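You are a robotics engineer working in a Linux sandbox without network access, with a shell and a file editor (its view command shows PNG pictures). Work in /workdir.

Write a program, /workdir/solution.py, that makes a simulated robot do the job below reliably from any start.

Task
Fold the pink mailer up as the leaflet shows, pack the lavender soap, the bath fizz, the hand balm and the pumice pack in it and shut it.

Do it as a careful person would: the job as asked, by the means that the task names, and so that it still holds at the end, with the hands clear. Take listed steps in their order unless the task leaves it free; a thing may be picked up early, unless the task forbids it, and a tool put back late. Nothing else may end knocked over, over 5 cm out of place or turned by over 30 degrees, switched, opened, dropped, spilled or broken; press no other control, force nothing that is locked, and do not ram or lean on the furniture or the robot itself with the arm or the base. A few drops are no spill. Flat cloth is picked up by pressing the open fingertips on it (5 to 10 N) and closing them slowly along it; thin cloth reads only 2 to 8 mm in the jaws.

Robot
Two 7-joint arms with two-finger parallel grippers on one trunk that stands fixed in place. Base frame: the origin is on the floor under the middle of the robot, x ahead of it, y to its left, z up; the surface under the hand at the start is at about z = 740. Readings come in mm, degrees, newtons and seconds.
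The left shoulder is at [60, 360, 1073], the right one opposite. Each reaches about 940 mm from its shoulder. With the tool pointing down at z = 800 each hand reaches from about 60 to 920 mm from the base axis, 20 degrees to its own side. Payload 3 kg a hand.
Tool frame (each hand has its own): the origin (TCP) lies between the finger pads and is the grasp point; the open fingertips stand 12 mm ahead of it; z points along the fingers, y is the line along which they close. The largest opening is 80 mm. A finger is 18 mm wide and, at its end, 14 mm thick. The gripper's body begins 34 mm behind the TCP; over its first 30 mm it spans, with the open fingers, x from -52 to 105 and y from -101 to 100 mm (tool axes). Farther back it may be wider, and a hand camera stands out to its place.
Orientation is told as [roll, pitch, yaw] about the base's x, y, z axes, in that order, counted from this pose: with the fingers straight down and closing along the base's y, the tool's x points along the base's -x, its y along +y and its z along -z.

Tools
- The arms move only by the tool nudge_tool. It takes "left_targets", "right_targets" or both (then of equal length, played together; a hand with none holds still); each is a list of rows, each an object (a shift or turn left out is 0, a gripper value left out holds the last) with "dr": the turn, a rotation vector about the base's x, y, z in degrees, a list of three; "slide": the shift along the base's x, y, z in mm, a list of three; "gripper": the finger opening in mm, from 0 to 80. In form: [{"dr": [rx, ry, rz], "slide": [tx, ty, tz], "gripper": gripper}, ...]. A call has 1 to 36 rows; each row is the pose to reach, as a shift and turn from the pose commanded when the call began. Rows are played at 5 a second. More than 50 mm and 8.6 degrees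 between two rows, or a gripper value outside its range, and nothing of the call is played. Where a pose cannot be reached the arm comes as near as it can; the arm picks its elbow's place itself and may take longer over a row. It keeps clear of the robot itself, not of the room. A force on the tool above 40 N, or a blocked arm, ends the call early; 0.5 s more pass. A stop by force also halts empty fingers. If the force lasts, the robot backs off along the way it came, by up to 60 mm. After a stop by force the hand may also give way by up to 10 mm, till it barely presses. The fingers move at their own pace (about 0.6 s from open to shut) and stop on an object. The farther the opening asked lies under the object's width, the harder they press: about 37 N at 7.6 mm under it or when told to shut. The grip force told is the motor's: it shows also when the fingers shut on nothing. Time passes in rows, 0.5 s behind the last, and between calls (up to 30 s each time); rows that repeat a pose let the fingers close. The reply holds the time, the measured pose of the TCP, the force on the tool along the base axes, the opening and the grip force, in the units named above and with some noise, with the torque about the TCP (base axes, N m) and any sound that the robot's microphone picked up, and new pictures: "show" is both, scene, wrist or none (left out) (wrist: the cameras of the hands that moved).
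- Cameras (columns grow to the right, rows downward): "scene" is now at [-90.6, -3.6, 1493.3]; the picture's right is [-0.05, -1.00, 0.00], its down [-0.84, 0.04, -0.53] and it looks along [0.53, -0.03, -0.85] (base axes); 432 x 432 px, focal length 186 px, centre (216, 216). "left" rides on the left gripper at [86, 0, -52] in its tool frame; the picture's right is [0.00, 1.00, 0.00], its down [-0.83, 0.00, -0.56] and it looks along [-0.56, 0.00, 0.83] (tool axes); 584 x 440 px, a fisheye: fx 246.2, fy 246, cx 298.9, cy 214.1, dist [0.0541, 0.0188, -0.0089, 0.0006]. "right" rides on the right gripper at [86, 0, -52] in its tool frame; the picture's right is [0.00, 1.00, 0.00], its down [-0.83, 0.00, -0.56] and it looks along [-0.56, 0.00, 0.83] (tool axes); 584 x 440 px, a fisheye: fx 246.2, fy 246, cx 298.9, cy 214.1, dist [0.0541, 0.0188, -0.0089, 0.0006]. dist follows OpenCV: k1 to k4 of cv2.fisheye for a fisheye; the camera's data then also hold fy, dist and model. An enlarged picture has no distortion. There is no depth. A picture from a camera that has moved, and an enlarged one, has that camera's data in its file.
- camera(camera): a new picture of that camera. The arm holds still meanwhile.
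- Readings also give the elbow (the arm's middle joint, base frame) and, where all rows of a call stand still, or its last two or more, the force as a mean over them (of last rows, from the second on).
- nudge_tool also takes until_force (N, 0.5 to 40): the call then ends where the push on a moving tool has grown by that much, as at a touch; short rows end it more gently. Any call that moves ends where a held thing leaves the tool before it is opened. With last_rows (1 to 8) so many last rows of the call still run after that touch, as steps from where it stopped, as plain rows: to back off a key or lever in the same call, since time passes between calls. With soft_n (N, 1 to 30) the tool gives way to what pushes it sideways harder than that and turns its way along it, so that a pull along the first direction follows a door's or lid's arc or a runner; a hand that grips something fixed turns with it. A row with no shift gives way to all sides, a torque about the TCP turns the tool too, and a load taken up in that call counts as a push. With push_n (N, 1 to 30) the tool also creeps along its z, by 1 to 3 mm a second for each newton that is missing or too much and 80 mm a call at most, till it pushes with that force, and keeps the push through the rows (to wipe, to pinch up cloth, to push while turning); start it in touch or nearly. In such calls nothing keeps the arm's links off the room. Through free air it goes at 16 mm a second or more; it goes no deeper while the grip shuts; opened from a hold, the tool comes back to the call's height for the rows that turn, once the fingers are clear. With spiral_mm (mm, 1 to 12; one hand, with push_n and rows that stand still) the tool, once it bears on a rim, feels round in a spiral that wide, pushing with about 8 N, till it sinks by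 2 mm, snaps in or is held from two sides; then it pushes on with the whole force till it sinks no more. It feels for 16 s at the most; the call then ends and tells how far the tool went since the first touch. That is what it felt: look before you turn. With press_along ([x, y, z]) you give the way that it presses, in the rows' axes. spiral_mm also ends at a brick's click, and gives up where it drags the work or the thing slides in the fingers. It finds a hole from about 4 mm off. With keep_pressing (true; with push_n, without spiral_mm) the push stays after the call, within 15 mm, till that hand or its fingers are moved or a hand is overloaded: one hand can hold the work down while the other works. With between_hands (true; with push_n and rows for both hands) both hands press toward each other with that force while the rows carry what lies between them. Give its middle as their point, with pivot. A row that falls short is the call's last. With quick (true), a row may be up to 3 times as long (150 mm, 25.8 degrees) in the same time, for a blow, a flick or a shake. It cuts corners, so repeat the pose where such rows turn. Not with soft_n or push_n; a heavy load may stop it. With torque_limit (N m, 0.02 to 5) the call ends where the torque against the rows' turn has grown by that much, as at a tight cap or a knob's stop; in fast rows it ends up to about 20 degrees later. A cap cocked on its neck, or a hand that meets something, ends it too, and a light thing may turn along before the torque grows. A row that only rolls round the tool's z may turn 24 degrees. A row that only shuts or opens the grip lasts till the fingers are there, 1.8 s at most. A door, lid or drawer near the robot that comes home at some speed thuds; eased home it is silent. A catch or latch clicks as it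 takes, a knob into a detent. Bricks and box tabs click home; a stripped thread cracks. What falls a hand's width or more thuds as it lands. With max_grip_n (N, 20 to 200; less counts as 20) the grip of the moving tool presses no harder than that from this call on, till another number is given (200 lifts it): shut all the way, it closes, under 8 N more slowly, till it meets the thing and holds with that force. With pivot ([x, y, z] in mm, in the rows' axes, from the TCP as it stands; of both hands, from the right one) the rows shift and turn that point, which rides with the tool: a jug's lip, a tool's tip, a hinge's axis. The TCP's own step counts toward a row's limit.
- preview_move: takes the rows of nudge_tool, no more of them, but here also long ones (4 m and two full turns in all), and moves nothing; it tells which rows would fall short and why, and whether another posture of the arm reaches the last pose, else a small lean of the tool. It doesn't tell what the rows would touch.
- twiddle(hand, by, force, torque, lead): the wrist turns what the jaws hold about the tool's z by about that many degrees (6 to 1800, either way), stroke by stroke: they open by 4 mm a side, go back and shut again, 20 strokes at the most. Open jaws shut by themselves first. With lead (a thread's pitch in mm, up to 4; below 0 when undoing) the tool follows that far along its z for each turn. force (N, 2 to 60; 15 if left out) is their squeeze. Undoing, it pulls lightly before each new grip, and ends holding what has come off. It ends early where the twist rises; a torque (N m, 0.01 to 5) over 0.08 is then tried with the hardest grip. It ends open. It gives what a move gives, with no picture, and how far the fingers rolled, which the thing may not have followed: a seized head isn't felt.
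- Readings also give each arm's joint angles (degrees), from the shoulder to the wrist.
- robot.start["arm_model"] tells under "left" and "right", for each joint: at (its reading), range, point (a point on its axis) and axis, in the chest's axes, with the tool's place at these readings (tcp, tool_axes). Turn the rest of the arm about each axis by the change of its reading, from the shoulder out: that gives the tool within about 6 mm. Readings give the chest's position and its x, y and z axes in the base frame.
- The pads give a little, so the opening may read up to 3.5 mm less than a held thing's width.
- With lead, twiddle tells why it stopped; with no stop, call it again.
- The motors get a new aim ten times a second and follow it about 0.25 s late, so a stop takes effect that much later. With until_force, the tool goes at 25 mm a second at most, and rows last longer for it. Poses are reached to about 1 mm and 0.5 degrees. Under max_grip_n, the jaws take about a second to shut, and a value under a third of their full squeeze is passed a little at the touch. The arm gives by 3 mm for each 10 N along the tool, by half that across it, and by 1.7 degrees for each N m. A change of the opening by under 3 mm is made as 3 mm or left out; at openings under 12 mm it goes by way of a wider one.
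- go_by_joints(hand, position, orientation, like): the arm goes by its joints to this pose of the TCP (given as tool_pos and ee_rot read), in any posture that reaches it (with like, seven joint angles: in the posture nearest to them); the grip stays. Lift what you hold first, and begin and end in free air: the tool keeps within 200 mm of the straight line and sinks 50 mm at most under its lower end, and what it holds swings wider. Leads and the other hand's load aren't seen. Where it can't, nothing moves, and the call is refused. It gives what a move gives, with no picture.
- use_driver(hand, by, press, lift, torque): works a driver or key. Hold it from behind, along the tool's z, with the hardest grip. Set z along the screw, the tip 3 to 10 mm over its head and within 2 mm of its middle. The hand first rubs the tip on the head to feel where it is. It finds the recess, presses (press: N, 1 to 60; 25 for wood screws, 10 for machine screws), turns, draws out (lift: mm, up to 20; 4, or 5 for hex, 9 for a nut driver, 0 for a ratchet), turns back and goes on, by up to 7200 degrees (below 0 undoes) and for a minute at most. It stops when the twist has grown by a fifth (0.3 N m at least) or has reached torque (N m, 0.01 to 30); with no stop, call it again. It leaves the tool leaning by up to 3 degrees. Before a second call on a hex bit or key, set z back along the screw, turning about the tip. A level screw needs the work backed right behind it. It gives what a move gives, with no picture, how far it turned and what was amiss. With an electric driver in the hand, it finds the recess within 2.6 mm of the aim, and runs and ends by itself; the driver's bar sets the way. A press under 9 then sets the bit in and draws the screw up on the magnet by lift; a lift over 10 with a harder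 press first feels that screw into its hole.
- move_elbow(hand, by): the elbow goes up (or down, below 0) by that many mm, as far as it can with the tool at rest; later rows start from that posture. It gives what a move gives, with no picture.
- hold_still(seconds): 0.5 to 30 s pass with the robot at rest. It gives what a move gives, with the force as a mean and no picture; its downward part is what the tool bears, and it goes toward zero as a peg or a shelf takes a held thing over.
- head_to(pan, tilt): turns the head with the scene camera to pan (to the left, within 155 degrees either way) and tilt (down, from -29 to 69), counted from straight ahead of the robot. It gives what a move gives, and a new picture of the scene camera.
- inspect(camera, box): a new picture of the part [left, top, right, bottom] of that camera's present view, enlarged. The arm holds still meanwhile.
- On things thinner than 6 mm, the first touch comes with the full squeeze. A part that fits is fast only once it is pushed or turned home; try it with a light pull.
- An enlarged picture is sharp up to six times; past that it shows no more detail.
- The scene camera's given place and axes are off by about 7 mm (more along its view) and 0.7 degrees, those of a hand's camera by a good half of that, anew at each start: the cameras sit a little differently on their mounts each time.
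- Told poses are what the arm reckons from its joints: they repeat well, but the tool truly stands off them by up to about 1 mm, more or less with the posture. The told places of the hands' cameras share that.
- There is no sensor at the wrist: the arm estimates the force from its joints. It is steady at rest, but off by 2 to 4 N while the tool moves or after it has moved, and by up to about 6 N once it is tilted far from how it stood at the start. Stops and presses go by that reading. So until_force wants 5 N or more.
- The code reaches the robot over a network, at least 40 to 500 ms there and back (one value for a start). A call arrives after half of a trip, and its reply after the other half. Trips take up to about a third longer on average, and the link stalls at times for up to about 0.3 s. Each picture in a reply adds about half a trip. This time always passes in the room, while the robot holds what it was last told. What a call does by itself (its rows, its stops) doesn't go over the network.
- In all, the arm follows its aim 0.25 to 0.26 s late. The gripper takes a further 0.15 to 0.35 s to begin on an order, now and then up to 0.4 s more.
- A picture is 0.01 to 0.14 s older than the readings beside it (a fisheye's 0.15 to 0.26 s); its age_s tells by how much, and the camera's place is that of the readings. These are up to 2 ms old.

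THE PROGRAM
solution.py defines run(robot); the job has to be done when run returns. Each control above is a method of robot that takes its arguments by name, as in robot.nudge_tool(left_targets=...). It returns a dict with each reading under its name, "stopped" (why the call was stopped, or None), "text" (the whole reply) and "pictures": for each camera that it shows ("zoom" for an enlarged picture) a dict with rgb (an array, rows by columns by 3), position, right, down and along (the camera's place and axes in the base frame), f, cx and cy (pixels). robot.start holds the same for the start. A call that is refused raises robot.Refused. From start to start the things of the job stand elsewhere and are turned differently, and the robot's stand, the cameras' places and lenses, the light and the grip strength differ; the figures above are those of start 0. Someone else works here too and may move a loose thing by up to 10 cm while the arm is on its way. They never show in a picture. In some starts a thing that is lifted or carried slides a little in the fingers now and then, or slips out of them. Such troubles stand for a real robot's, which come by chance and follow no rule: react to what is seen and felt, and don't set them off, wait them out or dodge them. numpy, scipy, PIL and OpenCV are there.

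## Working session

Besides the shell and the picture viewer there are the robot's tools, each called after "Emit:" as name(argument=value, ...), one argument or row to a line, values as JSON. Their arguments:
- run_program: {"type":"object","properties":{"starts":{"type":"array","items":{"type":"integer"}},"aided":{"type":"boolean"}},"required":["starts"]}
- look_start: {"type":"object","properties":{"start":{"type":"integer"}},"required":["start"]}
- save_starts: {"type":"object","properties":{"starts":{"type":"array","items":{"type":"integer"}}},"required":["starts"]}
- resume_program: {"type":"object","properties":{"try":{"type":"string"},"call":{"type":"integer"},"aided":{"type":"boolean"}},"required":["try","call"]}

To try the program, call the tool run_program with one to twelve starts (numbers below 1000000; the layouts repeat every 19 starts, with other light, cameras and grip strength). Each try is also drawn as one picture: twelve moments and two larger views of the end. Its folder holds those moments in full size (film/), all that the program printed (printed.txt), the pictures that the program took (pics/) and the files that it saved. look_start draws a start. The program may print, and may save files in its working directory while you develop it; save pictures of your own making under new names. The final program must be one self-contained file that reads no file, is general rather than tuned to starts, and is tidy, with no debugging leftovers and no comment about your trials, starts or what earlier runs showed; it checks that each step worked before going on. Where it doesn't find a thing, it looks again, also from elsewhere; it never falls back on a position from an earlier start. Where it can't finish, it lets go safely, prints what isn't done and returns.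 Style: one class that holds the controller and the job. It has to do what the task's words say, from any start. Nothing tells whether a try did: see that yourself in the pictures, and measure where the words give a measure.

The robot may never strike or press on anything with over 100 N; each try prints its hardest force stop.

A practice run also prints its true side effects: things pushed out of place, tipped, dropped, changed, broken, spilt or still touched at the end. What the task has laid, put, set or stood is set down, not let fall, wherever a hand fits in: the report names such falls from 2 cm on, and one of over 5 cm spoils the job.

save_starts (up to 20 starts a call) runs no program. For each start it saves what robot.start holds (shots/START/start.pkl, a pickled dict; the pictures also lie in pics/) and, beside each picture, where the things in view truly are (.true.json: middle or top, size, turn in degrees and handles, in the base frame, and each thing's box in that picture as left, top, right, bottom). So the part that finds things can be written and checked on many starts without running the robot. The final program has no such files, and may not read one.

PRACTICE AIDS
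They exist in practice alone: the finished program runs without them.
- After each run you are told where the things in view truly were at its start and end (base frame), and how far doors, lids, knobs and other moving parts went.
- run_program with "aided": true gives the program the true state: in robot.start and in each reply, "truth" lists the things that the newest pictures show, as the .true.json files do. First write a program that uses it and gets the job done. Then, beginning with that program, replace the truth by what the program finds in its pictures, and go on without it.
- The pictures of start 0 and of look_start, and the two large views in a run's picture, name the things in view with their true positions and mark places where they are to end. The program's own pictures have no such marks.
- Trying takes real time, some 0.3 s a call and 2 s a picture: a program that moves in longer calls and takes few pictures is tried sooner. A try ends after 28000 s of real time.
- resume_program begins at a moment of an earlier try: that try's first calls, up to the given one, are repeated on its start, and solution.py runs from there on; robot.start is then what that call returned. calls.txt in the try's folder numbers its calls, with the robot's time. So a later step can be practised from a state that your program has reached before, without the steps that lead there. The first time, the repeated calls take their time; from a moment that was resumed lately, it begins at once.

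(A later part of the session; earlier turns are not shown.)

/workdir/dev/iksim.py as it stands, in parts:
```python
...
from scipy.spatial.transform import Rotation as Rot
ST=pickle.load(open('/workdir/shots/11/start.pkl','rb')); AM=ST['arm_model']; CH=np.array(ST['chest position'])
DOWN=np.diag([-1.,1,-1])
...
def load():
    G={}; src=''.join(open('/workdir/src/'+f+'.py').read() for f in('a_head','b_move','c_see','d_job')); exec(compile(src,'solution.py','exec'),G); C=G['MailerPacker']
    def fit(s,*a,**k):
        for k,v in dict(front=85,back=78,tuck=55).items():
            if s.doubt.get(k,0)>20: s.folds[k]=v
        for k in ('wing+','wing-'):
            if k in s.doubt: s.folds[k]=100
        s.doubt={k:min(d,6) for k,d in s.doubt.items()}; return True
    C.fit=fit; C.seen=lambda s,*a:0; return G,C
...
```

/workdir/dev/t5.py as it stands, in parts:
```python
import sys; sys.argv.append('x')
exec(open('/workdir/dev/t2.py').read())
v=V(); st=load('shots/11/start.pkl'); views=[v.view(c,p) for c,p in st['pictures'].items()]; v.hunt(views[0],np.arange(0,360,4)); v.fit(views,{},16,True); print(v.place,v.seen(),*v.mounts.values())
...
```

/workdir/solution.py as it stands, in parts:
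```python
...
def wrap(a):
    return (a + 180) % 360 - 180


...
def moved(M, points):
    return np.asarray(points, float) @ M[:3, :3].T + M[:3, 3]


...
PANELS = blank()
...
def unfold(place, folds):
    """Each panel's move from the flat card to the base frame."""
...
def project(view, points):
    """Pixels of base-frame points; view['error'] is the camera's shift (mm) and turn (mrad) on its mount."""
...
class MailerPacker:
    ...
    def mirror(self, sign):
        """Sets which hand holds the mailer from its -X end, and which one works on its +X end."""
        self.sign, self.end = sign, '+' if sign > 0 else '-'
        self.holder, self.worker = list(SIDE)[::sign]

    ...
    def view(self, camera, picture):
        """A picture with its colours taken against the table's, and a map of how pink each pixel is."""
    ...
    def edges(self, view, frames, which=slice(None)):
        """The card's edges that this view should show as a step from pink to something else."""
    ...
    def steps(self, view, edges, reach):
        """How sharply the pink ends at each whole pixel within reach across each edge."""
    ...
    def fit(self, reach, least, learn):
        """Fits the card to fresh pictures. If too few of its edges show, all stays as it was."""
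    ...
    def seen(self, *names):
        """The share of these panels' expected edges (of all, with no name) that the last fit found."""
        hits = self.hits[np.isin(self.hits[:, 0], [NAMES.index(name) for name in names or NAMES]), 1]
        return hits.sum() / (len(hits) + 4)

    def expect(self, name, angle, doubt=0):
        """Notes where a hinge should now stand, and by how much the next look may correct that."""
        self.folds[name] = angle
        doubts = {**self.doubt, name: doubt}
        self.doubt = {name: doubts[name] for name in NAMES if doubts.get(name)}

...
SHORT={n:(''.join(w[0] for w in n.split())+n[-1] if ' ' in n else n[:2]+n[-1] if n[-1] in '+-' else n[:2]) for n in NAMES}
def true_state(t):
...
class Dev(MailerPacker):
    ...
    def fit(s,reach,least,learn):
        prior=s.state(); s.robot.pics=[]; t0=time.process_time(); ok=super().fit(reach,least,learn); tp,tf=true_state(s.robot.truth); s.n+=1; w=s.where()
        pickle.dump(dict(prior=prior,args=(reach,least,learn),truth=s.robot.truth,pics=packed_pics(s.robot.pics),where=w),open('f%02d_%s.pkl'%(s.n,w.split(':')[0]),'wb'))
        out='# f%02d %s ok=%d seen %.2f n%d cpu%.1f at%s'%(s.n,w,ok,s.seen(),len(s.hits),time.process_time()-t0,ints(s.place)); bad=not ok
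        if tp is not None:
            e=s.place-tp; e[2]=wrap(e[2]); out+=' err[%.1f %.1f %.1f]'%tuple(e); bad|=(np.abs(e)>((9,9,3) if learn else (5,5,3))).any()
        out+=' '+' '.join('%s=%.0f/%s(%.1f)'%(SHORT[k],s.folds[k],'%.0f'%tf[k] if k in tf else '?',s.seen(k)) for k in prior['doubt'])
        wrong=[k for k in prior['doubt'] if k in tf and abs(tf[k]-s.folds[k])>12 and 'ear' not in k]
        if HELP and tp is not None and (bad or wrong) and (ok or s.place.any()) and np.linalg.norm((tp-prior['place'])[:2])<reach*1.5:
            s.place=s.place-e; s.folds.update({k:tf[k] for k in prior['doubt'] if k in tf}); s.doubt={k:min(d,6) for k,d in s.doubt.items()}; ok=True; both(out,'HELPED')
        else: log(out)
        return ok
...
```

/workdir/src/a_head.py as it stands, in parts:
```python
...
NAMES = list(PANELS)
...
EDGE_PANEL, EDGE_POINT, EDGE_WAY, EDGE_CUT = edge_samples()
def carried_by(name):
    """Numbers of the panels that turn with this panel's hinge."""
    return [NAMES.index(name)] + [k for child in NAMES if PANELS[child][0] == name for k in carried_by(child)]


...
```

```bash
cd /workdir; for n in 7 0 9; do echo "--- $n"; sed -n '/== 15 /,$p' runs/069_start$n/log.txt | cut -c1-190 | head -$([ $n = 7 ] && echo 52 || echo 40); done
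```

```text
--- 7
== 15 crease the wings and the tuck call 266 t=489
267 t496 take_lid:1024 L[-72 58 144.3] F[-2 3 -0] w56 box[-0 -2 0 0] li=-5 ba=90 fr=89 
268 t498 take_lid:1025 L[-72 58 144.7] F[-1 3 1] w3 box[-0 -0 0 -0] li=-4 ba=90 fr=89 
269 t499 fold_flaps:1134 L[-72 52 145.1] F[-1 5 -1] w3 box[0 1 1 0] ba=90 fr=89 
270 t504 squeeze_wing:1111 R[115 108 107.6] F[-1 3 0] w45 box[1 0 1 0]  
271 t506 squeeze_wing:1112 R[59 48 108.2] F[-0 3 1] w45 box[-0 1 1 0] wi+=143 ba=90 
272 t509 squeeze_wing:1113 R[58 50 108.2] F[-3 4 -0] w6 box[1 1 1 0] wi+=172 ba=91 
273 t510 free_lid:1040 L[-72 53 145.0] F[-3 1 -2] w3 box[1 1 1 0] wi+=172 ba=91 
274 t512 free_lid:1041 L[-72 53 145.1] F[-4 2 -2] w56 box[1 1 0 0] wi+=172 ba=91 
275 t514 free_lid:1043 L[-190 -51 194.7] F[-0 1 -1] w56 box[0 1 1 0] wi+=172 ba=91 fr=90 
276 t517 squeeze_wing:1111 L[116 108 108.3] F[3 3 -1] w44 box[0 1 0 -0] wi+=172 ba=91 
277 t520 squeeze_wing:1112 L[58 48 107.8] F[5 1 2] w44 box[-2 -1 1 -1] wi+=172 wi-=145 
278 t523 squeeze_wing:1113 L[58 50 107.8] F[2 3 0] w8 box[0 1 1 -0] wi-=170 wi+=172 
280 t528 free_wing:1116 L[190 46 190.0] F[1 3 -2] w44 box[0 1 1 -0] wi+=172 ba=91 wi-=98 
281 t533 bend_tuck:1126 L[-10 75 200.9] F[0 1 1] w0 box[-1 1 1 -0] wi+=172 ba=91 wi-=98 
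282 t536 bend_tuck:1127 L[-11 8 151.6] F[-5 11 13] w0 box[9 4 3 18] wi+=172 tu=8 li=26 wi-=98 ba=91 
283 t538 bend_tuck:1128 L[-10 25 240.3] F[-1 2 1] w0 box[-0 0 3 1] wi+=172 tu=5 ba=90 fr=90 
284 t540 free_wing:1116 R[190 46 189.9] F[-1 3 -1] w44 box[-3 5 0 -0] tu=5 li=4 wi+=104 wi-=98 
285 t544 home:414 L[-329 -48 280.3] F[-1 2 1] w0 R[331 -45 280.3] F[-2 1 0] w44 box[-4 5 0 -0] wi-=98 wi+=104 tu=5 
# f22 fold_flaps:1145 ok=1 seen 0.75 n466 cpu0.9 at[484 5 270] err[2.3 0.5 0.3] fr=89/?(0.9) ba=89/?(0.0) li=4/?(0.8) tu=7/5(0.9) wi+=103/104(0.3) wi-=97/98(0.5)
!! FAILED crease the wings and the tuck RuntimeError('the flaps have sprung back')
289 t548 home:414 R[335 -52 280.1] F[-1 2 1] w44 box[0 -2 0 -0] wi-=98 wi+=104 tu=5 
290 t549 home:414 L[-325 -55 280.3] F[-1 2 1] w0 box[0 -2 0 -0] wi-=98 wi+=104 tu=5 
# f23 insist:1203 ok=1 seen 0.77 n464 cpu0.4 at[484 5 270] err[2.2 0.4 0.3] fr=89/?(0.9) ba=89/?(0.0) li=5/?(0.8) tu=6/5(0.9) wi+=102/104(0.4) wi-=97/98(0.4)
294 t556 take_lid:1024 L[-73 47 145.6] F[-6 4 -0] w56 box[1 -1 0 -1] wi-=120 tu=5 li=7 ba=90 wi+=104 
295 t558 take_lid:1025 L[-72 47 146.1] F[-5 4 2] w4 box[5 6 0 1] wi-=172 tu=5 li=5 ba=90 wi+=103 
296 t559 fold_flaps:1134 L[-72 51 146.6] F[-5 4 4] w4 box[6 7 1 2] wi-=172 tu=5 ba=90 wi+=103 
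297 t563 squeeze_wing:1111 R[116 108 108.0] F[-2 3 1] w44 box[6 7 0 3] wi-=172 wi+=103 tu=5 
298 t566 squeeze_wing:1112 R[58 48 108.1] F[-0 4 -0] w44 box[6 7 1 3] wi+=140 wi-=172 tu=5 ba=90 
299 t569 squeeze_wing:1113 R[58 49 108.6] F[-1 5 -0] w8 box[5 2 1 0] wi+=172 wi-=172 tu=5 ba=90 
300 t570 free_lid:1040 L[-71 52 146.4] F[-2 2 4] w4 box[4 1 1 -0] wi+=172 wi-=172 tu=5 ba=90 
301 t572 free_lid:1041 L[-72 52 146.4] F[-4 4 0] w56 box[4 1 0 -0] wi+=172 wi-=109 tu=5 ba=90 
302 t575 free_lid:1043 L[-190 -51 195.0] F[1 2 1] w56 box[4 2 0 -0] wi+=172 tu=5 ba=90 fr=90 
303 t578 squeeze_wing:1111 L[115 108 107.7] F[3 2 -0] w44 box[-4 2 1 0] wi+=172 wi-=103 tu=5 ba=90 
304 t581 squeeze_wing:1112 L[58 48 107.7] F[4 2 -0] w44 box[-4 3 0 1] wi+=172 wi-=138 tu=5 
305 t584 squeeze_wing:1113 L[58 50 108.2] F[4 2 -0] w6 box[-5 1 0 -1] wi+=172 wi-=172 tu=5 
307 t589 free_wing:1116 L[190 46 190.7] F[2 3 -0] w44 box[-4 2 1 0] wi+=172 tu=5 ba=90 fr=90 
308 t594 bend_tuck:1126 L[-10 75 200.8] F[-2 2 1] w0 box[4 2 0 -0] wi+=172 tu=5 ba=90 wi-=103 
309 t597 bend_tuck:1127 L[-11 8 151.2] F[-5 11 12] w0 box[14 6 3 18] wi+=172 tu=8 li=26 wi-=103 ba=91 
310 t600 bend_tuck:1128 L[-11 25 239.7] F[-1 2 1] w0 box[3 -0 2 1] wi+=172 tu=6 ba=90 fr=90 
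311 t602 free_wing:1116 R[190 46 189.5] F[-2 3 -1] w44 box[0 4 0 -1] tu=6 li=6 wi+=104 wi-=103 
312 t606 home:414 L[-325 -55 279.9] F[2 1 1] w0 R[335 -52 279.2] F[-3 2 -0] w44 box[0 4 0 -1] wi-=103 wi+=104 tu=6 
  tidied left [5 -29 0 154 0 55 4]
# f24 fold_flaps:1145 ok=1 seen 0.82 n484 cpu1.1 at[490 5 269] err[2.3 0.3 0.2] fr=89/?(1.0) ba=89/?(0.0) li=7/?(0.9) tu=7/6(1.0) wi+=102/104(0.4) wi-=102/103(0.5)
!! FAILED crease the wings and the tuck RuntimeError('the flaps have sprung back')
317 t611 home:414 R[336 -54 279.4] F[-3 0 1] w44 box[0 -2 0 -0] wi-=103 wi+=104 tu=6 
318 t612 home:414 L[-324 -65 280.2] F[-1 1 -1] w0 box[0 -2 0 -0] wi-=103 wi+=104 tu=6 
# f25 insist:1203 ok=1 seen 0.78 n487 cpu0.4 at[490 5 269] err[2.4 -0.0 0.1] fr=89/?(1.0) ba=88/?(0.0) li=8/?(0.7) tu=7/6(0.9) wi+=101/104(0.4) wi-=102/103(0.4)
322 t620 take_lid:1024 L[-72 45 144.3] F[-3 0 0] w56 box[1 -0 0 -1] wi-=122 tu=6 li=9 ba=90 wi+=104 
323 t621 take_lid:1025 L[-72 45 145.4] F[-2 0 2] w4 box[4 5 0 1] wi-=172 tu=6 li=7 ba=90 wi+=103 
324 t622 fold_flaps:1134 L[-72 51 145.9] F[-3 1 3] w4 box[5 7 1 2] wi-=172 tu=6 ba=90 wi+=103 
325 t626 squeeze_wing:1111 R[115 108 107.8] F[-1 3 0] w44 box[5 7 0 2] wi-=172 wi+=103 tu=6 li=3 
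--- 0
== 15 crease the wings and the tuck call 261 t=428
262 t434 take_lid:1024 L[-71 55 144.8] F[1 -0 0] w56 box[0 -2 0 0] ba=89 fr=89 
263 t436 take_lid:1025 L[-72 55 144.1] F[3 -1 1] w3 box[0 -2 0 -0] ba=89 fr=89 
264 t437 fold_flaps:1134 L[-72 51 144.3] F[1 0 2] w3 box[-1 -0 1 0] ba=90 fr=89 
265 t441 squeeze_wing:1111 R[116 108 107.8] F[4 -0 -2] w45 box[0 -0 1 0] wi+=4 
266 t444 squeeze_wing:1112 R[58 48 108.1] F[5 -0 -1] w45 box[-1 -0 1 -0] wi+=142 ba=90 
267 t446 squeeze_wing:1113 R[58 50 108.1] F[3 -0 -2] w6 box[-0 0 1 0] wi+=172 ba=90 
268 t447 free_lid:1040 L[-72 53 144.4] F[2 -2 3] w3 box[-0 0 1 -0] wi+=172 ba=90 
269 t448 free_lid:1041 L[-72 53 144.4] F[2 -1 1] w56 box[-0 -0 0 -0] wi+=172 ba=90 
270 t451 free_lid:1043 L[-189 -52 195.1] F[0 -1 -0] w56 box[-0 0 0 0] wi+=172 ba=90 fr=89 
271 t454 squeeze_wing:1111 L[115 108 107.6] F[-3 -0 -0] w44 box[0 1 0 0] wi+=172 ba=90 
272 t457 squeeze_wing:1112 L[58 48 107.7] F[-1 -1 1] w44 box[-1 -1 0 -1] wi+=172 wi-=146 
273 t460 squeeze_wing:1113 L[58 50 107.5] F[-2 -1 0] w6 box[1 0 0 -0] wi-=172 wi+=172 
275 t465 free_wing:1116 L[189 47 190.0] F[-3 -0 1] w44 box[0 0 0 -0] wi+=172 ba=90 wi-=98 
276 t471 bend_tuck:1126 L[-10 74 200.5] F[-0 -3 -0] w0 box[-1 0 1 0] wi+=172 ba=90 wi-=98 
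277 t474 bend_tuck:1127 L[-9 3 147.9] F[-0 0 6] w0 box[1 -2 0 2] wi+=172 tu=110 wi-=98 ba=90 
278 t475 bend_tuck:1128 L[-10 25 239.7] F[-1 -2 -1] w0 box[-0 -0 1 0] wi+=172 tu=55 ba=90 fr=90 
279 t478 free_wing:1116 R[190 47 190.2] F[3 1 -0] w44 box[-2 1 0 0] tu=55 wi+=104 wi-=98 
280 t482 home:414 L[-331 -74 280.0] F[-1 -2 -1] w0 R[328 -58 280.0] F[-1 0 -0] w44 box[-2 1 0 0] wi+=104 wi-=98 
# f22 fold_flaps:1145 ok=0 seen 0.55 n624 cpu1.2 at[496 -3 269] err[-1.4 -1.9 -0.1] fr=88/?(1.0) ba=90/?(0.0) li=-2/?(0.6) tu=40/?(0.2) wi+=65/104(0.4) wi-=65/98(0.2) HELPED
== 16 shut the lid call 283 t=482
284 t490 tuck_in:1163 L[-29 71 194.1] F[0 -2 -0] w60 R[230 82 104.6] F[2 2 -0] w80 box[-0 -0 0 -0] tu=55 wi-=98 wi+=104 ba=90 
285 t492 tuck_in:1165 L[-29 30 158.8] F[-1 -3 0] w60 box[0 0 0 -0] tu=69 li=17 wi-=98 wi+=103 ba=90 fr=90 
286 t494 tuck_in:1166 L[-30 -0 131.6] F[1 -3 1] w50 box[-0 4 0 -1] tu=76 li=37 wi-=98 wi+=103 fr=90 ba=91 
287 t496 tuck_in:1167 L[-30 -12 121.5] F[-1 -2 1] w42 box[0 7 0 -1] tu=76 li=45 wi-=98 fr=90 wi+=103 ba=91 
288 t501 tuck_in:1168 R[10 59 42.5] F[1 5 -0] w80 box[0 0 0 -1] ba=91 tu=92 li=40 wi-=98 wi+=103 
289 t503 tuck_in:1169 L[-29 -18 96.3] F[0 -7 3] w40 box[0 0 0 -1] ba=91 tu=112 li=54 wi-=98 fr=90 wi+=103 
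290 t504 tuck_in:1170 L[-29 -25 82.1] F[-0 -5 2] w40 box[0 1 0 -1] ba=91 tu=110 li=65 wi-=98 fr=90 
291 t505 tuck_in:1171 L[-29 -29 78.2] F[-1 -5 2] w40 box[0 0 0 -1] ba=91 tu=104 li=68 fr=90 wi-=98 
292 t508 tuck_in:1172 R[200 92 64.3] F[1 3 1] w80 box[0 2 0 -1] tu=104 li=67 fr=89 wi-=98 ba=91 
293 t510 shut:1186 L[-29 -54 65.7] F[0 -2 1] w58 box[-1 -1 0 -0] tu=94 fr=89 li=85 wi-=98 ba=91 
294 t512 shut:1187 L[-29 -53 57.6] F[-4 -5 11] w58 box[-1 -1 0 -0] fr=89 tu=88 li=92 wi-=98 ba=91 
296 t518 shut:1190 L[-30 -54 112.8] F[-1 -2 -1] w58 box[-1 -1 0 -0] li=92 fr=89 tu=88 wi-=98 
297 t523 home:414 L[-329 -74 279.9] F[-1 -2 -0] w58 R[330 -61 279.7] F[0 -0 -0] w80 box[-1 -1 0 -0] wi-=98 wi+=103 
  tidied right [5 -29 0 153 -0 55 5]
# f23 shut:1193 ok=1 seen 0.81 n414 cpu0.5 at[498 0 269] err[2.0 0.4 -0.2] fr=88/?(0.9) ba=92/?(0.0) li=79/?(0.8) tu=89/?(0.7) wi+=98/103(0.3) wi-=92/98(0.3)
== end call 301 t=526
--- 9
== 15 crease the wings and the tuck call 261 t=437
262 t444 take_lid:1024 L[-71 59 145.0] F[-0 2 -2] w56 box[0 -2 0 1] li=-4 ba=89 fr=89 
263 t445 take_lid:1025 L[-72 59 145.0] F[-0 1 -2] w3 box[-0 -2 0 -0] li=-4 ba=89 fr=89 
264 t446 fold_flaps:1134 L[-71 51 145.2] F[0 1 -1] w3 box[-0 -2 1 -0] ba=90 fr=89 
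265 t451 squeeze_wing:1111 R[117 108 107.4] F[1 1 5] w45 box[-0 -1 1 -0]  
266 t454 squeeze_wing:1112 R[60 48 107.8] F[2 1 5] w45 box[-1 -1 1 -0] wi+=143 ba=90 
267 t456 squeeze_wing:1113 R[60 50 107.7] F[3 1 4] w6 box[-0 1 1 1] wi+=172 ba=90 
268 t458 free_lid:1040 L[-72 53 145.2] F[-2 2 -2] w3 box[-0 1 1 1] wi+=172 ba=90 
269 t459 free_lid:1041 L[-72 53 144.8] F[-1 1 -1] w56 box[-1 1 0 1] wi+=172 ba=90 
270 t462 free_lid:1043 L[-190 -52 194.7] F[-0 2 -1] w56 box[-1 1 1 0] wi+=172 ba=90 fr=89 
271 t465 squeeze_wing:1111 L[115 108 108.2] F[1 2 -2] w44 box[1 1 1 0] wi+=172 ba=90 
272 t468 squeeze_wing:1112 L[58 49 108.0] F[2 1 -2] w44 box[1 1 1 -1] wi+=172 wi-=143 
273 t469 squeeze_wing:1113 L[58 50 107.8] F[-0 2 -2] w7 box[1 -0 1 -1] wi-=172 wi+=172 
275 t474 free_wing:1116 L[189 47 189.9] F[0 2 -3] w44 box[1 1 1 -1] wi+=172 ba=90 wi-=98 
276 t479 bend_tuck:1126 L[-10 75 200.3] F[-1 0 -0] w0 box[-1 1 1 -0] wi+=172 ba=90 wi-=98 
277 t482 bend_tuck:1127 L[-9 4 147.5] F[1 3 5] w0 box[-1 -1 0 2] wi+=172 tu=111 wi-=98 ba=91 
278 t484 bend_tuck:1128 L[-10 26 240.2] F[-0 1 0] w0 box[-1 1 1 1] wi+=172 tu=56 ba=90 fr=90 
279 t486 free_wing:1116 R[191 46 189.3] F[0 2 4] w44 box[-3 2 0 -0] tu=56 li=-3 wi+=104 wi-=98 
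280 t490 home:414 L[-326 -59 280.1] F[-0 1 -0] w0 R[335 -40 279.6] F[0 -0 2] w44 box[-3 2 0 -0] wi-=98 wi+=104 tu=56 
# f22 fold_flaps:1145 ok=1 seen 0.72 n405 cpu1.0 at[484 5 -92] err[1.6 0.5 0.1] fr=89/?(1.0) ba=90/?(0.0) li=-1/?(0.6) tu=30/56(0.0) wi+=106/104(0.6) wi-=100/98(0.6) HELPED
== 16 shut the lid call 283 t=490
284 t498 tuck_in:1163 L[-30 72 193.7] F[0 1 0] w60 R[230 82 104.7] F[2 -2 2] w80 box[0 -0 0 0] tu=56 li=-3 wi-=98 wi+=104 ba=90 
285 t500 tuck_in:1165 L[-30 31 158.8] F[1 1 1] w60 box[0 -1 0 0] tu=75 li=13 wi-=98 wi+=103 ba=91 fr=90 
286 t502 tuck_in:1166 L[-30 1 132.1] F[-1 -1 4] w50 box[0 -1 0 0] tu=91 li=31 wi-=98 wi+=103 ba=91 fr=90 
287 t504 tuck_in:1167 L[-30 -11 121.8] F[-1 -0 3] w42 box[1 3 0 -1] tu=91 li=39 wi-=98 fr=90 wi+=103 ba=91 
288 t508 tuck_in:1168 R[11 60 43.0] F[2 1 2] w80 box[-0 1 0 -1] ba=91 tu=95 li=37 wi-=98 wi+=103 
289 t510 tuck_in:1169 L[-29 -17 98.6] F[-1 0 2] w38 box[-0 0 0 -1] ba=91 tu=113 li=50 wi-=98 fr=90 wi+=103 NOTE stopped in row 6 (left hand): the held thing left the tool; the commanded pose
    q [49 16 -10 140 -17 16 -37] [-9 69 54 82 -28 83 -130]
290 t511 tuck_in:1169 R[10 59 42.2] F[1 0 2] w80 box[-0 0 0 -1] ba=91 tu=113 li=50 wi-=98 fr=90 wi+=103 
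291 t512 tuck_in:1169 L[-29 -17 96.9] F[1 -3 5] w38 box[-0 0 0 -1] ba=91 tu=115 li=51 wi-=98 fr=90 wi+=103 
292 t514 tuck_in:1170 L[-30 -23 81.2] F[-2 -0 2] w38 box[-0 -0 0 -1] ba=91 tu=115 li=64 wi-=98 fr=90 
293 t516 tuck_in:1171 L[-31 -27 76.9] F[-3 -1 2] w38 box[-1 -0 0 -1] ba=91 tu=110 li=67 fr=90 wi-=98 
294 t518 tuck_in:1172 R[200 92 64.2] F[1 -0 2] w80 box[-0 3 0 -1] tu=104 li=67 fr=89 wi-=98 ba=91 
295 t521 shut:1186 L[-30 -53 65.1] F[-0 -1 2] w58 box[0 -3 0 1] tu=93 fr=89 li=86 wi-=98 ba=91 
296 t523 shut:1187 L[-30 -52 57.9] F[-4 -3 14] w57 box[0 -3 0 1] fr=89 tu=88 li=92 wi-=98 ba=91 
298 t528 shut:1190 L[-30 -54 111.5] F[1 0 0] w58 box[0 -3 0 1] li=92 fr=89 tu=88 wi-=98 
299 t534 home:414 L[-324 -61 279.2] F[-0 0 -1] w58 R[336 -42 279.5] F[1 -1 2] w80 box[0 -3 0 1] wi-=98 
  tidied right [5 -29 0 154 0 55 4]
# f23 shut:1193 ok=1 seen 0.73 n426 cpu0.7 at[481 5 -90] err[1.9 -0.1 0.0] fr=89/?(0.9) ba=92/?(0.0) li=82/?(0.8) tu=82/?(0.3) wi+=110/?(0.1) wi-=105/98(0.2)
== end call 303 t=536
```

```bash
cd /workdir; cat dev/v3.py; grep -h "^# f.*fold_flaps\|^# f.*shut" runs/069_*/log.txt | cut -c1-210; grep -h "^# f" runs/069_*/log.txt | awk '{split($3,a,":"); k=a[1]; n[k]++; s=$6; if(!(k in mn)||s<mn[k])mn[k]=s; if(s>mx[k])mx[k]=s} END{for(k in n) print k,n[k],mn[k],mx[k]}'; grep -h HELPED runs/069_*/log.txt | cut -c1-200 | grep -v "insist\|prise_front"
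```

```text
import json,numpy as np,collections
D=[]
for s in range(19):
    T={}
    for c in ['scene','left','right']:
        for t in json.load(open(f'shots/{s}/pics/000_{c}.true.json'))['things']: T[t['name'].replace('pink mailer ','')]=t
    D.append(T)
fr=[(np.array(T['pink mailer']['centre'][:2]),np.radians(T['pink mailer']['yaw'])) for T in D]
R=lambda a:np.array([[np.cos(a),-np.sin(a)],[np.sin(a),np.cos(a)]])
for it in range(5):
    acc=collections.defaultdict(list)
    for T,(c,a) in zip(D,fr):
        for n,t in T.items():
            if 'pivot' in t or n=='pink mailer':
                for k in('centre','pivot'):
                    if k in t: acc[n,k].append((np.array(t[k][:2])-c)@R(a))
    M={k:np.mean(v,0) for k,v in acc.items()}
    for i,T in enumerate(D):
        ks=[k for k in M if k[0] in T]; A=np.array([M[k] for k in ks]); Bq=np.array([T[k[0]][k[1]][:2] for k in ks])
        a0,b0=A.mean(0),Bq.mean(0); H=(A-a0).T@(Bq-b0); a=np.arctan2(H[0,1]-H[1,0],H[0,0]+H[1,1]); fr[i]=(b0-R(a)@a0,a)
for n in sorted({k[0] for k in M}): print(n,len(acc[n,'centre']),M[n,'centre'].round(1),M.get((n,'pivot'),np.zeros(2)).round(1))
json.dump([[*c,np.degrees(a)] for c,a in fr],open('dev/frames.json','w'))
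# f22 fold_flaps:1145 ok=0 seen 0.55 n624 cpu1.2 at[496 -3 269] err[-1.4 -1.9 -0.1] fr=88/?(1.0) ba=90/?(0.0) li=-2/?(0.6) tu=40/?(0.2) wi+=65/104(0.4) wi-=65/98(0.2) HELPED
# f23 shut:1193 ok=1 seen 0.81 n414 cpu0.5 at[498 0 269] err[2.0 0.4 -0.2] fr=88/?(0.9) ba=92/?(0.0) li=79/?(0.8) tu=89/?(0.7) wi+=98/103(0.3) wi-=92/98(0.3)
# f22 fold_flaps:1145 ok=1 seen 0.59 n625 cpu0.9 at[481 6 -92] err[2.7 0.8 -0.1] fr=89/?(1.0) ba=90/?(0.0) li=-0/?(0.7) tu=74/55(0.4) wi+=108/104(0.2) wi-=97/98(0.3) HELPED
# f23 shut:1193 ok=1 seen 0.76 n403 cpu0.7 at[480 7 -92] err[2.5 -0.1 0.0] fr=89/?(0.9) ba=92/?(0.0) li=79/?(0.7) tu=90/?(0.7) wi+=98/?(0.3) wi-=104/98(0.2)
# f22 fold_flaps:1145 ok=1 seen 0.60 n603 cpu1.2 at[479 7 -92] err[2.6 0.9 0.0] fr=89/?(0.9) ba=90/?(0.0) li=0/?(0.7) tu=85/56(0.4) wi+=111/104(0.3) wi-=98/99(0.3) HELPED
# f23 shut:1193 ok=1 seen 0.70 n440 cpu0.7 at[478 7 -91] err[2.8 0.3 0.1] fr=88/?(0.9) ba=93/?(0.0) li=83/?(0.8) tu=89/?(0.5) wi+=110/?(0.1) wi-=105/99(0.1)
# f22 fold_flaps:1145 ok=1 seen 0.59 n509 cpu1.1 at[481 6 268] err[2.8 0.5 -0.1] fr=97/?(0.6) ba=89/?(0.0) li=-0/?(0.7) tu=43/55(0.0) wi+=107/104(0.4) wi-=98/98(0.5)
# f23 shut:1193 ok=1 seen 0.76 n433 cpu0.7 at[481 7 269] err[2.5 0.8 -0.1] fr=105/?(0.8) ba=92/?(0.0) li=79/?(0.8) tu=90/?(0.7) wi+=101/?(0.3) wi-=95/98(0.3)
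# f22 fold_flaps:1145 ok=1 seen 0.75 n466 cpu0.9 at[484 5 270] err[2.3 0.5 0.3] fr=89/?(0.9) ba=89/?(0.0) li=4/?(0.8) tu=7/5(0.9) wi+=103/104(0.3) wi-=97/98(0.5)
# f24 fold_flaps:1145 ok=1 seen 0.82 n484 cpu1.1 at[490 5 269] err[2.3 0.3 0.2] fr=89/?(1.0) ba=89/?(0.0) li=7/?(0.9) tu=7/6(1.0) wi+=102/104(0.4) wi-=102/103(0.5)
# f26 fold_flaps:1145 ok=1 seen 0.81 n505 cpu1.2 at[495 5 269] err[2.3 -0.3 0.0] fr=89/?(1.0) ba=88/?(0.0) li=8/?(0.9) tu=8/6(0.9) wi+=104/104(0.3) wi-=102/103(0.4)
# f28 fold_flaps:1145 ok=1 seen 0.80 n529 cpu1.2 at[501 5 270] err[2.3 0.3 -0.1] fr=89/?(1.0) ba=87/?(0.0) li=9/?(0.8) tu=8/6(0.9) wi+=102/104(0.4) wi-=102/103(0.4)
# f22 fold_flaps:1145 ok=1 seen 0.72 n405 cpu1.0 at[484 5 -92] err[1.6 0.5 0.1] fr=89/?(1.0) ba=90/?(0.0) li=-1/?(0.6) tu=30/56(0.0) wi+=106/104(0.6) wi-=100/98(0.6) HELPED
# f23 shut:1193 ok=1 seen 0.73 n426 cpu0.7 at[481 5 -90] err[1.9 -0.1 0.0] fr=89/?(0.9) ba=92/?(0.0) li=82/?(0.8) tu=82/?(0.3) wi+=110/?(0.1) wi-=105/98(0.2)
shut 5 0.70 0.81
lay_out 24 0.66 0.93
steady_lid 17 0.55 0.83
check_ear 26 0.49 0.84
take_stock 24 0.81 0.92
fold_front_ear 6 0.52 0.55
check_side 13 0.24 0.89
raise_walls 12 0.01 0.88
clear_table 12 0.85 0.92
pack 24 0.65 0.86
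prise_front 17 0.08 0.90
insist 29 0.05 0.90
turn_round 7 0.50 0.61
fold_flaps 9 0.55 0.82
# f22 fold_flaps:1145 ok=0 seen 0.55 n624 cpu1.2 at[496 -3 269] err[-1.4 -1.9 -0.1] fr=88/?(1.0) ba=90/?(0.0) li=-2/?(0.6) tu=40/?(0.2) wi+=65/104(0.4) wi-=65/98(0.2) HELPED
# f22 fold_flaps:1145 ok=1 seen 0.59 n625 cpu0.9 at[481 6 -92] err[2.7 0.8 -0.1] fr=89/?(1.0) ba=90/?(0.0) li=-0/?(0.7) tu=74/55(0.4) wi+=108/104(0.2) wi-=97/98(0.3) HELPED
# f22 fold_flaps:1145 ok=1 seen 0.60 n603 cpu1.2 at[479 7 -92] err[2.6 0.9 0.0] fr=89/?(0.9) ba=90/?(0.0) li=0/?(0.7) tu=85/56(0.4) wi+=111/104(0.3) wi-=98/99(0.3) HELPED
# f13 check_side:1085 ok=0 seen 0.24 n637 cpu0.3 at[471 -2 -90] err[3.3 -2.6 -0.5] fr=88/?(0.1) ba=90/?(0.0) li=-2/?(0.1) HELPED
# f22 fold_flaps:1145 ok=1 seen 0.72 n405 cpu1.0 at[484 5 -92] err[1.6 0.5 0.1] fr=89/?(1.0) ba=90/?(0.0) li=-1/?(0.6) tu=30/56(0.0) wi+=106/104(0.6) wi-=100/98(0.6) HELPED
```

```bash
cd /workdir; cat > dev/off.py <<'EOF'
"""Offline fits on saved fNN pickles."""
import os,sys,pickle,glob,tempfile,numpy as np,cv2
HERE='/workdir/'
G={}; cwd=os.getcwd(); os.chdir(tempfile.mkdtemp())
exec(compile(''.join(open(HERE+'src/'+f+'.py').read() for f in('a_head','b_move','c_see','d_job','z_dev')),'solution.py','exec'),G); os.chdir(cwd)
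globals().update({k:v for k,v in G.items() if not k.startswith('__')})
ST=pickle.load(open(HERE+'shots/11/start.pkl','rb'))
class R:
    start=ST
def load(f):
    d=pickle.load(open(f,'rb')); s=MailerPacker(R); s.__dict__.update(d['prior']); s.mirror(s.sign)
    pics={c:dict(p,rgb=cv2.imdecode(p['rgb'],1)) for c,p in d['pics']}
    s.zoom=lambda *a,**k: s.view('scene',pics['scene']); s.snap=lambda c: s.view(c,pics[c]); s.stand=s.home=lambda *a:None
    s.true=true_state(d['truth']); s.args=d['args']; s.prior=pickle.loads(pickle.dumps(d['prior'])); return s
def report(s,names=None):
    tp,tf=s.true; e=s.place-tp; e[2]=wrap(e[2])
    return 'seen %.2f n%d err[%.1f %.1f %.1f] '%(s.seen(),len(s.hits),*e)+' '.join('%s=%.0f/%s(%.1f)'%(SHORT[k],s.folds.get(k,0),'%.0f'%tf[k] if k in tf else '?',s.seen(k)) for k in names or s.doubt)
def draw(s,out,size=420,folds=None):
    tiles=[]; F=unfold(s.place,folds or s.folds)
    for v in s.views:
        e=s.edges(v,F); P=np.concatenate([project(v,moved(M,o)) for M,(_,o,_) in zip(F,PANELS.values())]); c=(P.min(0)+P.max(0))/2; h=np.ptp(P,axis=0).max()/2+12; k=size/2/h
        im=cv2.warpAffine(v['rgb'],np.array([[k,0,size/2-k*c[0]],[0,k,size/2-k*c[1]]]),(size,size),flags=cv2.INTER_CUBIC); im2=im.copy()
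        hit=s.steps(v,e,2).max(1)>.35
        for p,ok in zip(e['pixels'],hit): cv2.circle(im2,tuple(np.round((p-c)*k+size/2).astype(int).tolist()),1,(0,255,0) if ok else (0,0,255),-1)
        tiles.append(np.r_[im,im2])
    cv2.imwrite(out,np.concatenate(tiles,1)[...,::-1])
EOF
python3 - <<'EOF'
import sys; sys.path.insert(0,'/workdir/dev')
from off import *
s=load(glob.glob('/workdir/runs/069_start0/f22*')[0]); s.expect('tuck',55,3); s.expect('wing+',104,3); s.expect('wing-',98,3); print(s.fit(28,0,False),report(s)); draw(s,'/tmp/o.png')
EOF
```

```text
True seen 0.74 n437 err[2.1 -0.1 -0.2] fr=89/?(1.0) ba=90/?(0.0) li=-0/?(0.5) tu=55/?(0.0) wi+=105/104(0.5) wi-=98/98(0.6)
```

View /tmp/o.png

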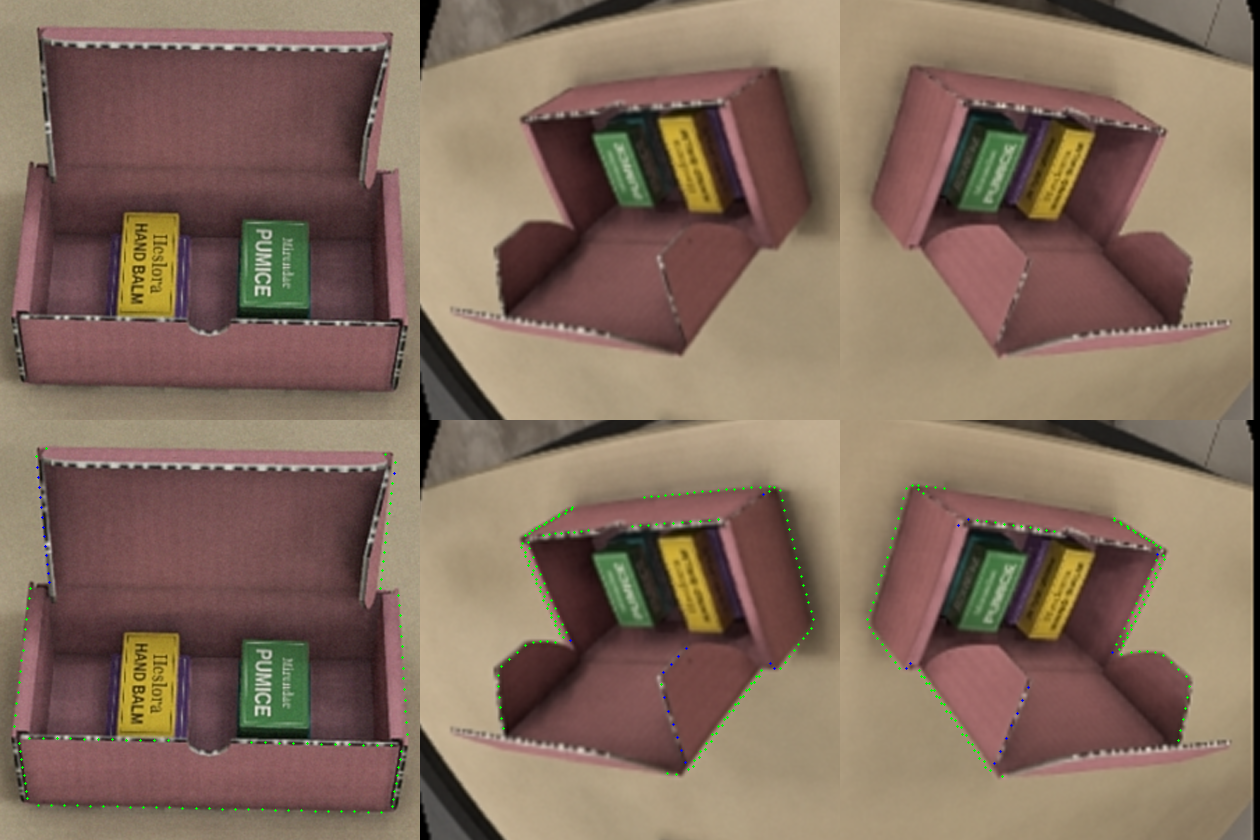

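```bash
cd /workdir; python3 - <<'EOF'
import sys; sys.path.insert(0,'/workdir/dev')
from off import *
def share(s,name,angles,only=False):
    which=np.isin(EDGE_PANEL,[NAMES.index(name)] if only else carried_by(name)); out=[]
    for a in angles:
        F=unfold(s.place,{**s.folds,name:a}); m=np.concatenate([s.steps(v,s.edges(v,F,which),2).max(1) for v in s.views]); out.append('%d:%.2f/%d'%(a,(m>.35).sum()/(len(m)+4),len(m)))
    return ' '.join(out)
for n in (0,1,6,7,9,14):
    s=load(glob.glob('/workdir/runs/069_start%d/f22*'%n)[0]); s.expect('tuck',55); s.expect('front',89); s.expect('back',90); print(n,s.fit(28,0,False),report(s)); print('   ',share(s,'tuck',range(0,41,5)))
for n in (0,1,6,9,14):
    s=load(glob.glob('/workdir/runs/069_start%d/f23*'%n)[0]); s.expect('tuck',88); s.expect('front',89); s.expect('back',90); s.expect('wing+',100); s.expect('wing-',98); print(n,s.fit(28,0,False),report(s)); print('   ',share(s,'lid',range(60,96,4),True))
    if n==0: draw(s,'/tmp/o.png',folds={**s.folds,'lid':91})
EOF
```

```text
0 True seen 0.77 n440 err[2.0 1.0 -0.1] li=-1/?(0.7) wi+=108/104(0.5) wi-=98/98(0.4)
    0:0.01/93 5:0.01/93 10:0.01/93 15:0.02/93 20:0.02/93 25:0.05/93 30:0.06/75 35:0.00/36 40:0.00/0
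1 True seen 0.69 n399 err[2.7 0.7 0.0] li=0/?(0.8) wi+=103/104(0.4) wi-=97/98(0.4)
    0:0.05/91 5:0.09/89 10:0.11/89 15:0.11/87 20:0.10/86 25:0.09/75 30:0.06/49 35:0.00/0 40:0.00/0
6 True seen 0.70 n386 err[2.6 0.3 0.0] li=-2/?(0.8) wi+=106/104(0.3) wi-=98/98(0.4)
    0:0.00/88 5:0.02/85 10:0.02/84 15:0.02/83 20:0.02/83 25:0.04/78 30:0.07/63 35:0.00/31 40:0.00/0
7 True seen 0.66 n433 err[2.1 0.5 0.3] li=3/?(0.8) wi+=104/104(0.4) wi-=97/98(0.4)
    0:0.27/86 5:0.94/83 10:0.95/83 15:0.38/82 20:0.29/80 25:0.21/58 30:0.20/31 35:0.00/0 40:0.00/0
9 True seen 0.69 n420 err[1.7 0.4 0.1] li=-2/?(0.8) wi+=159/104(0.4) wi-=97/98(0.4)
    0:0.03/94 5:0.03/94 10:0.03/94 15:0.03/94 20:0.03/94 25:0.06/90 30:0.08/68 35:0.00/32 40:0.00/0
14 True seen 0.63 n387 err[2.5 0.9 0.1] li=-0/?(0.8) wi+=111/104(0.2) wi-=98/99(0.4)
    0:0.01/88 5:0.02/86 10:0.02/84 15:0.02/83 20:0.05/82 25:0.05/78 30:0.06/45 35:0.00/0 40:0.00/0
0 True seen 0.81 n444 err[1.3 0.3 -0.2] li=83/?(0.8)
    60:0.71/115 64:0.74/111 68:0.76/111 72:0.79/109 76:0.85/107 80:0.91/107 84:0.94/105 88:0.96/103 92:0.95/77
1 True seen 0.79 n416 err[1.6 -0.1 -0.2] li=83/?(0.8)
    60:0.73/113 64:0.73/113 68:0.75/112 72:0.81/109 76:0.86/107 80:0.92/107 84:0.94/105 88:0.96/103 92:0.94/77
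6 True seen 0.81 n402 err[1.7 0.1 -0.1] li=83/?(0.8)
    60:0.71/114 64:0.73/113 68:0.76/111 72:0.80/109 76:0.85/107 80:0.91/107 84:0.94/105 88:0.96/103 92:0.94/78
9 True seen 0.68 n407 err[1.6 -0.1 0.0] li=83/?(0.4)
    60:0.71/114 64:0.73/113 68:0.76/110 72:0.79/109 76:0.85/107 80:0.91/107 84:0.94/105 88:0.96/103 92:0.95/77
14 True seen 0.71 n420 err[2.1 0.3 0.1] li=84/?(0.6)
    60:0.72/113 64:0.73/113 68:0.75/112 72:0.80/108 76:0.84/107 80:0.91/107 84:0.94/105 88:0.96/103 92:0.94/78
```

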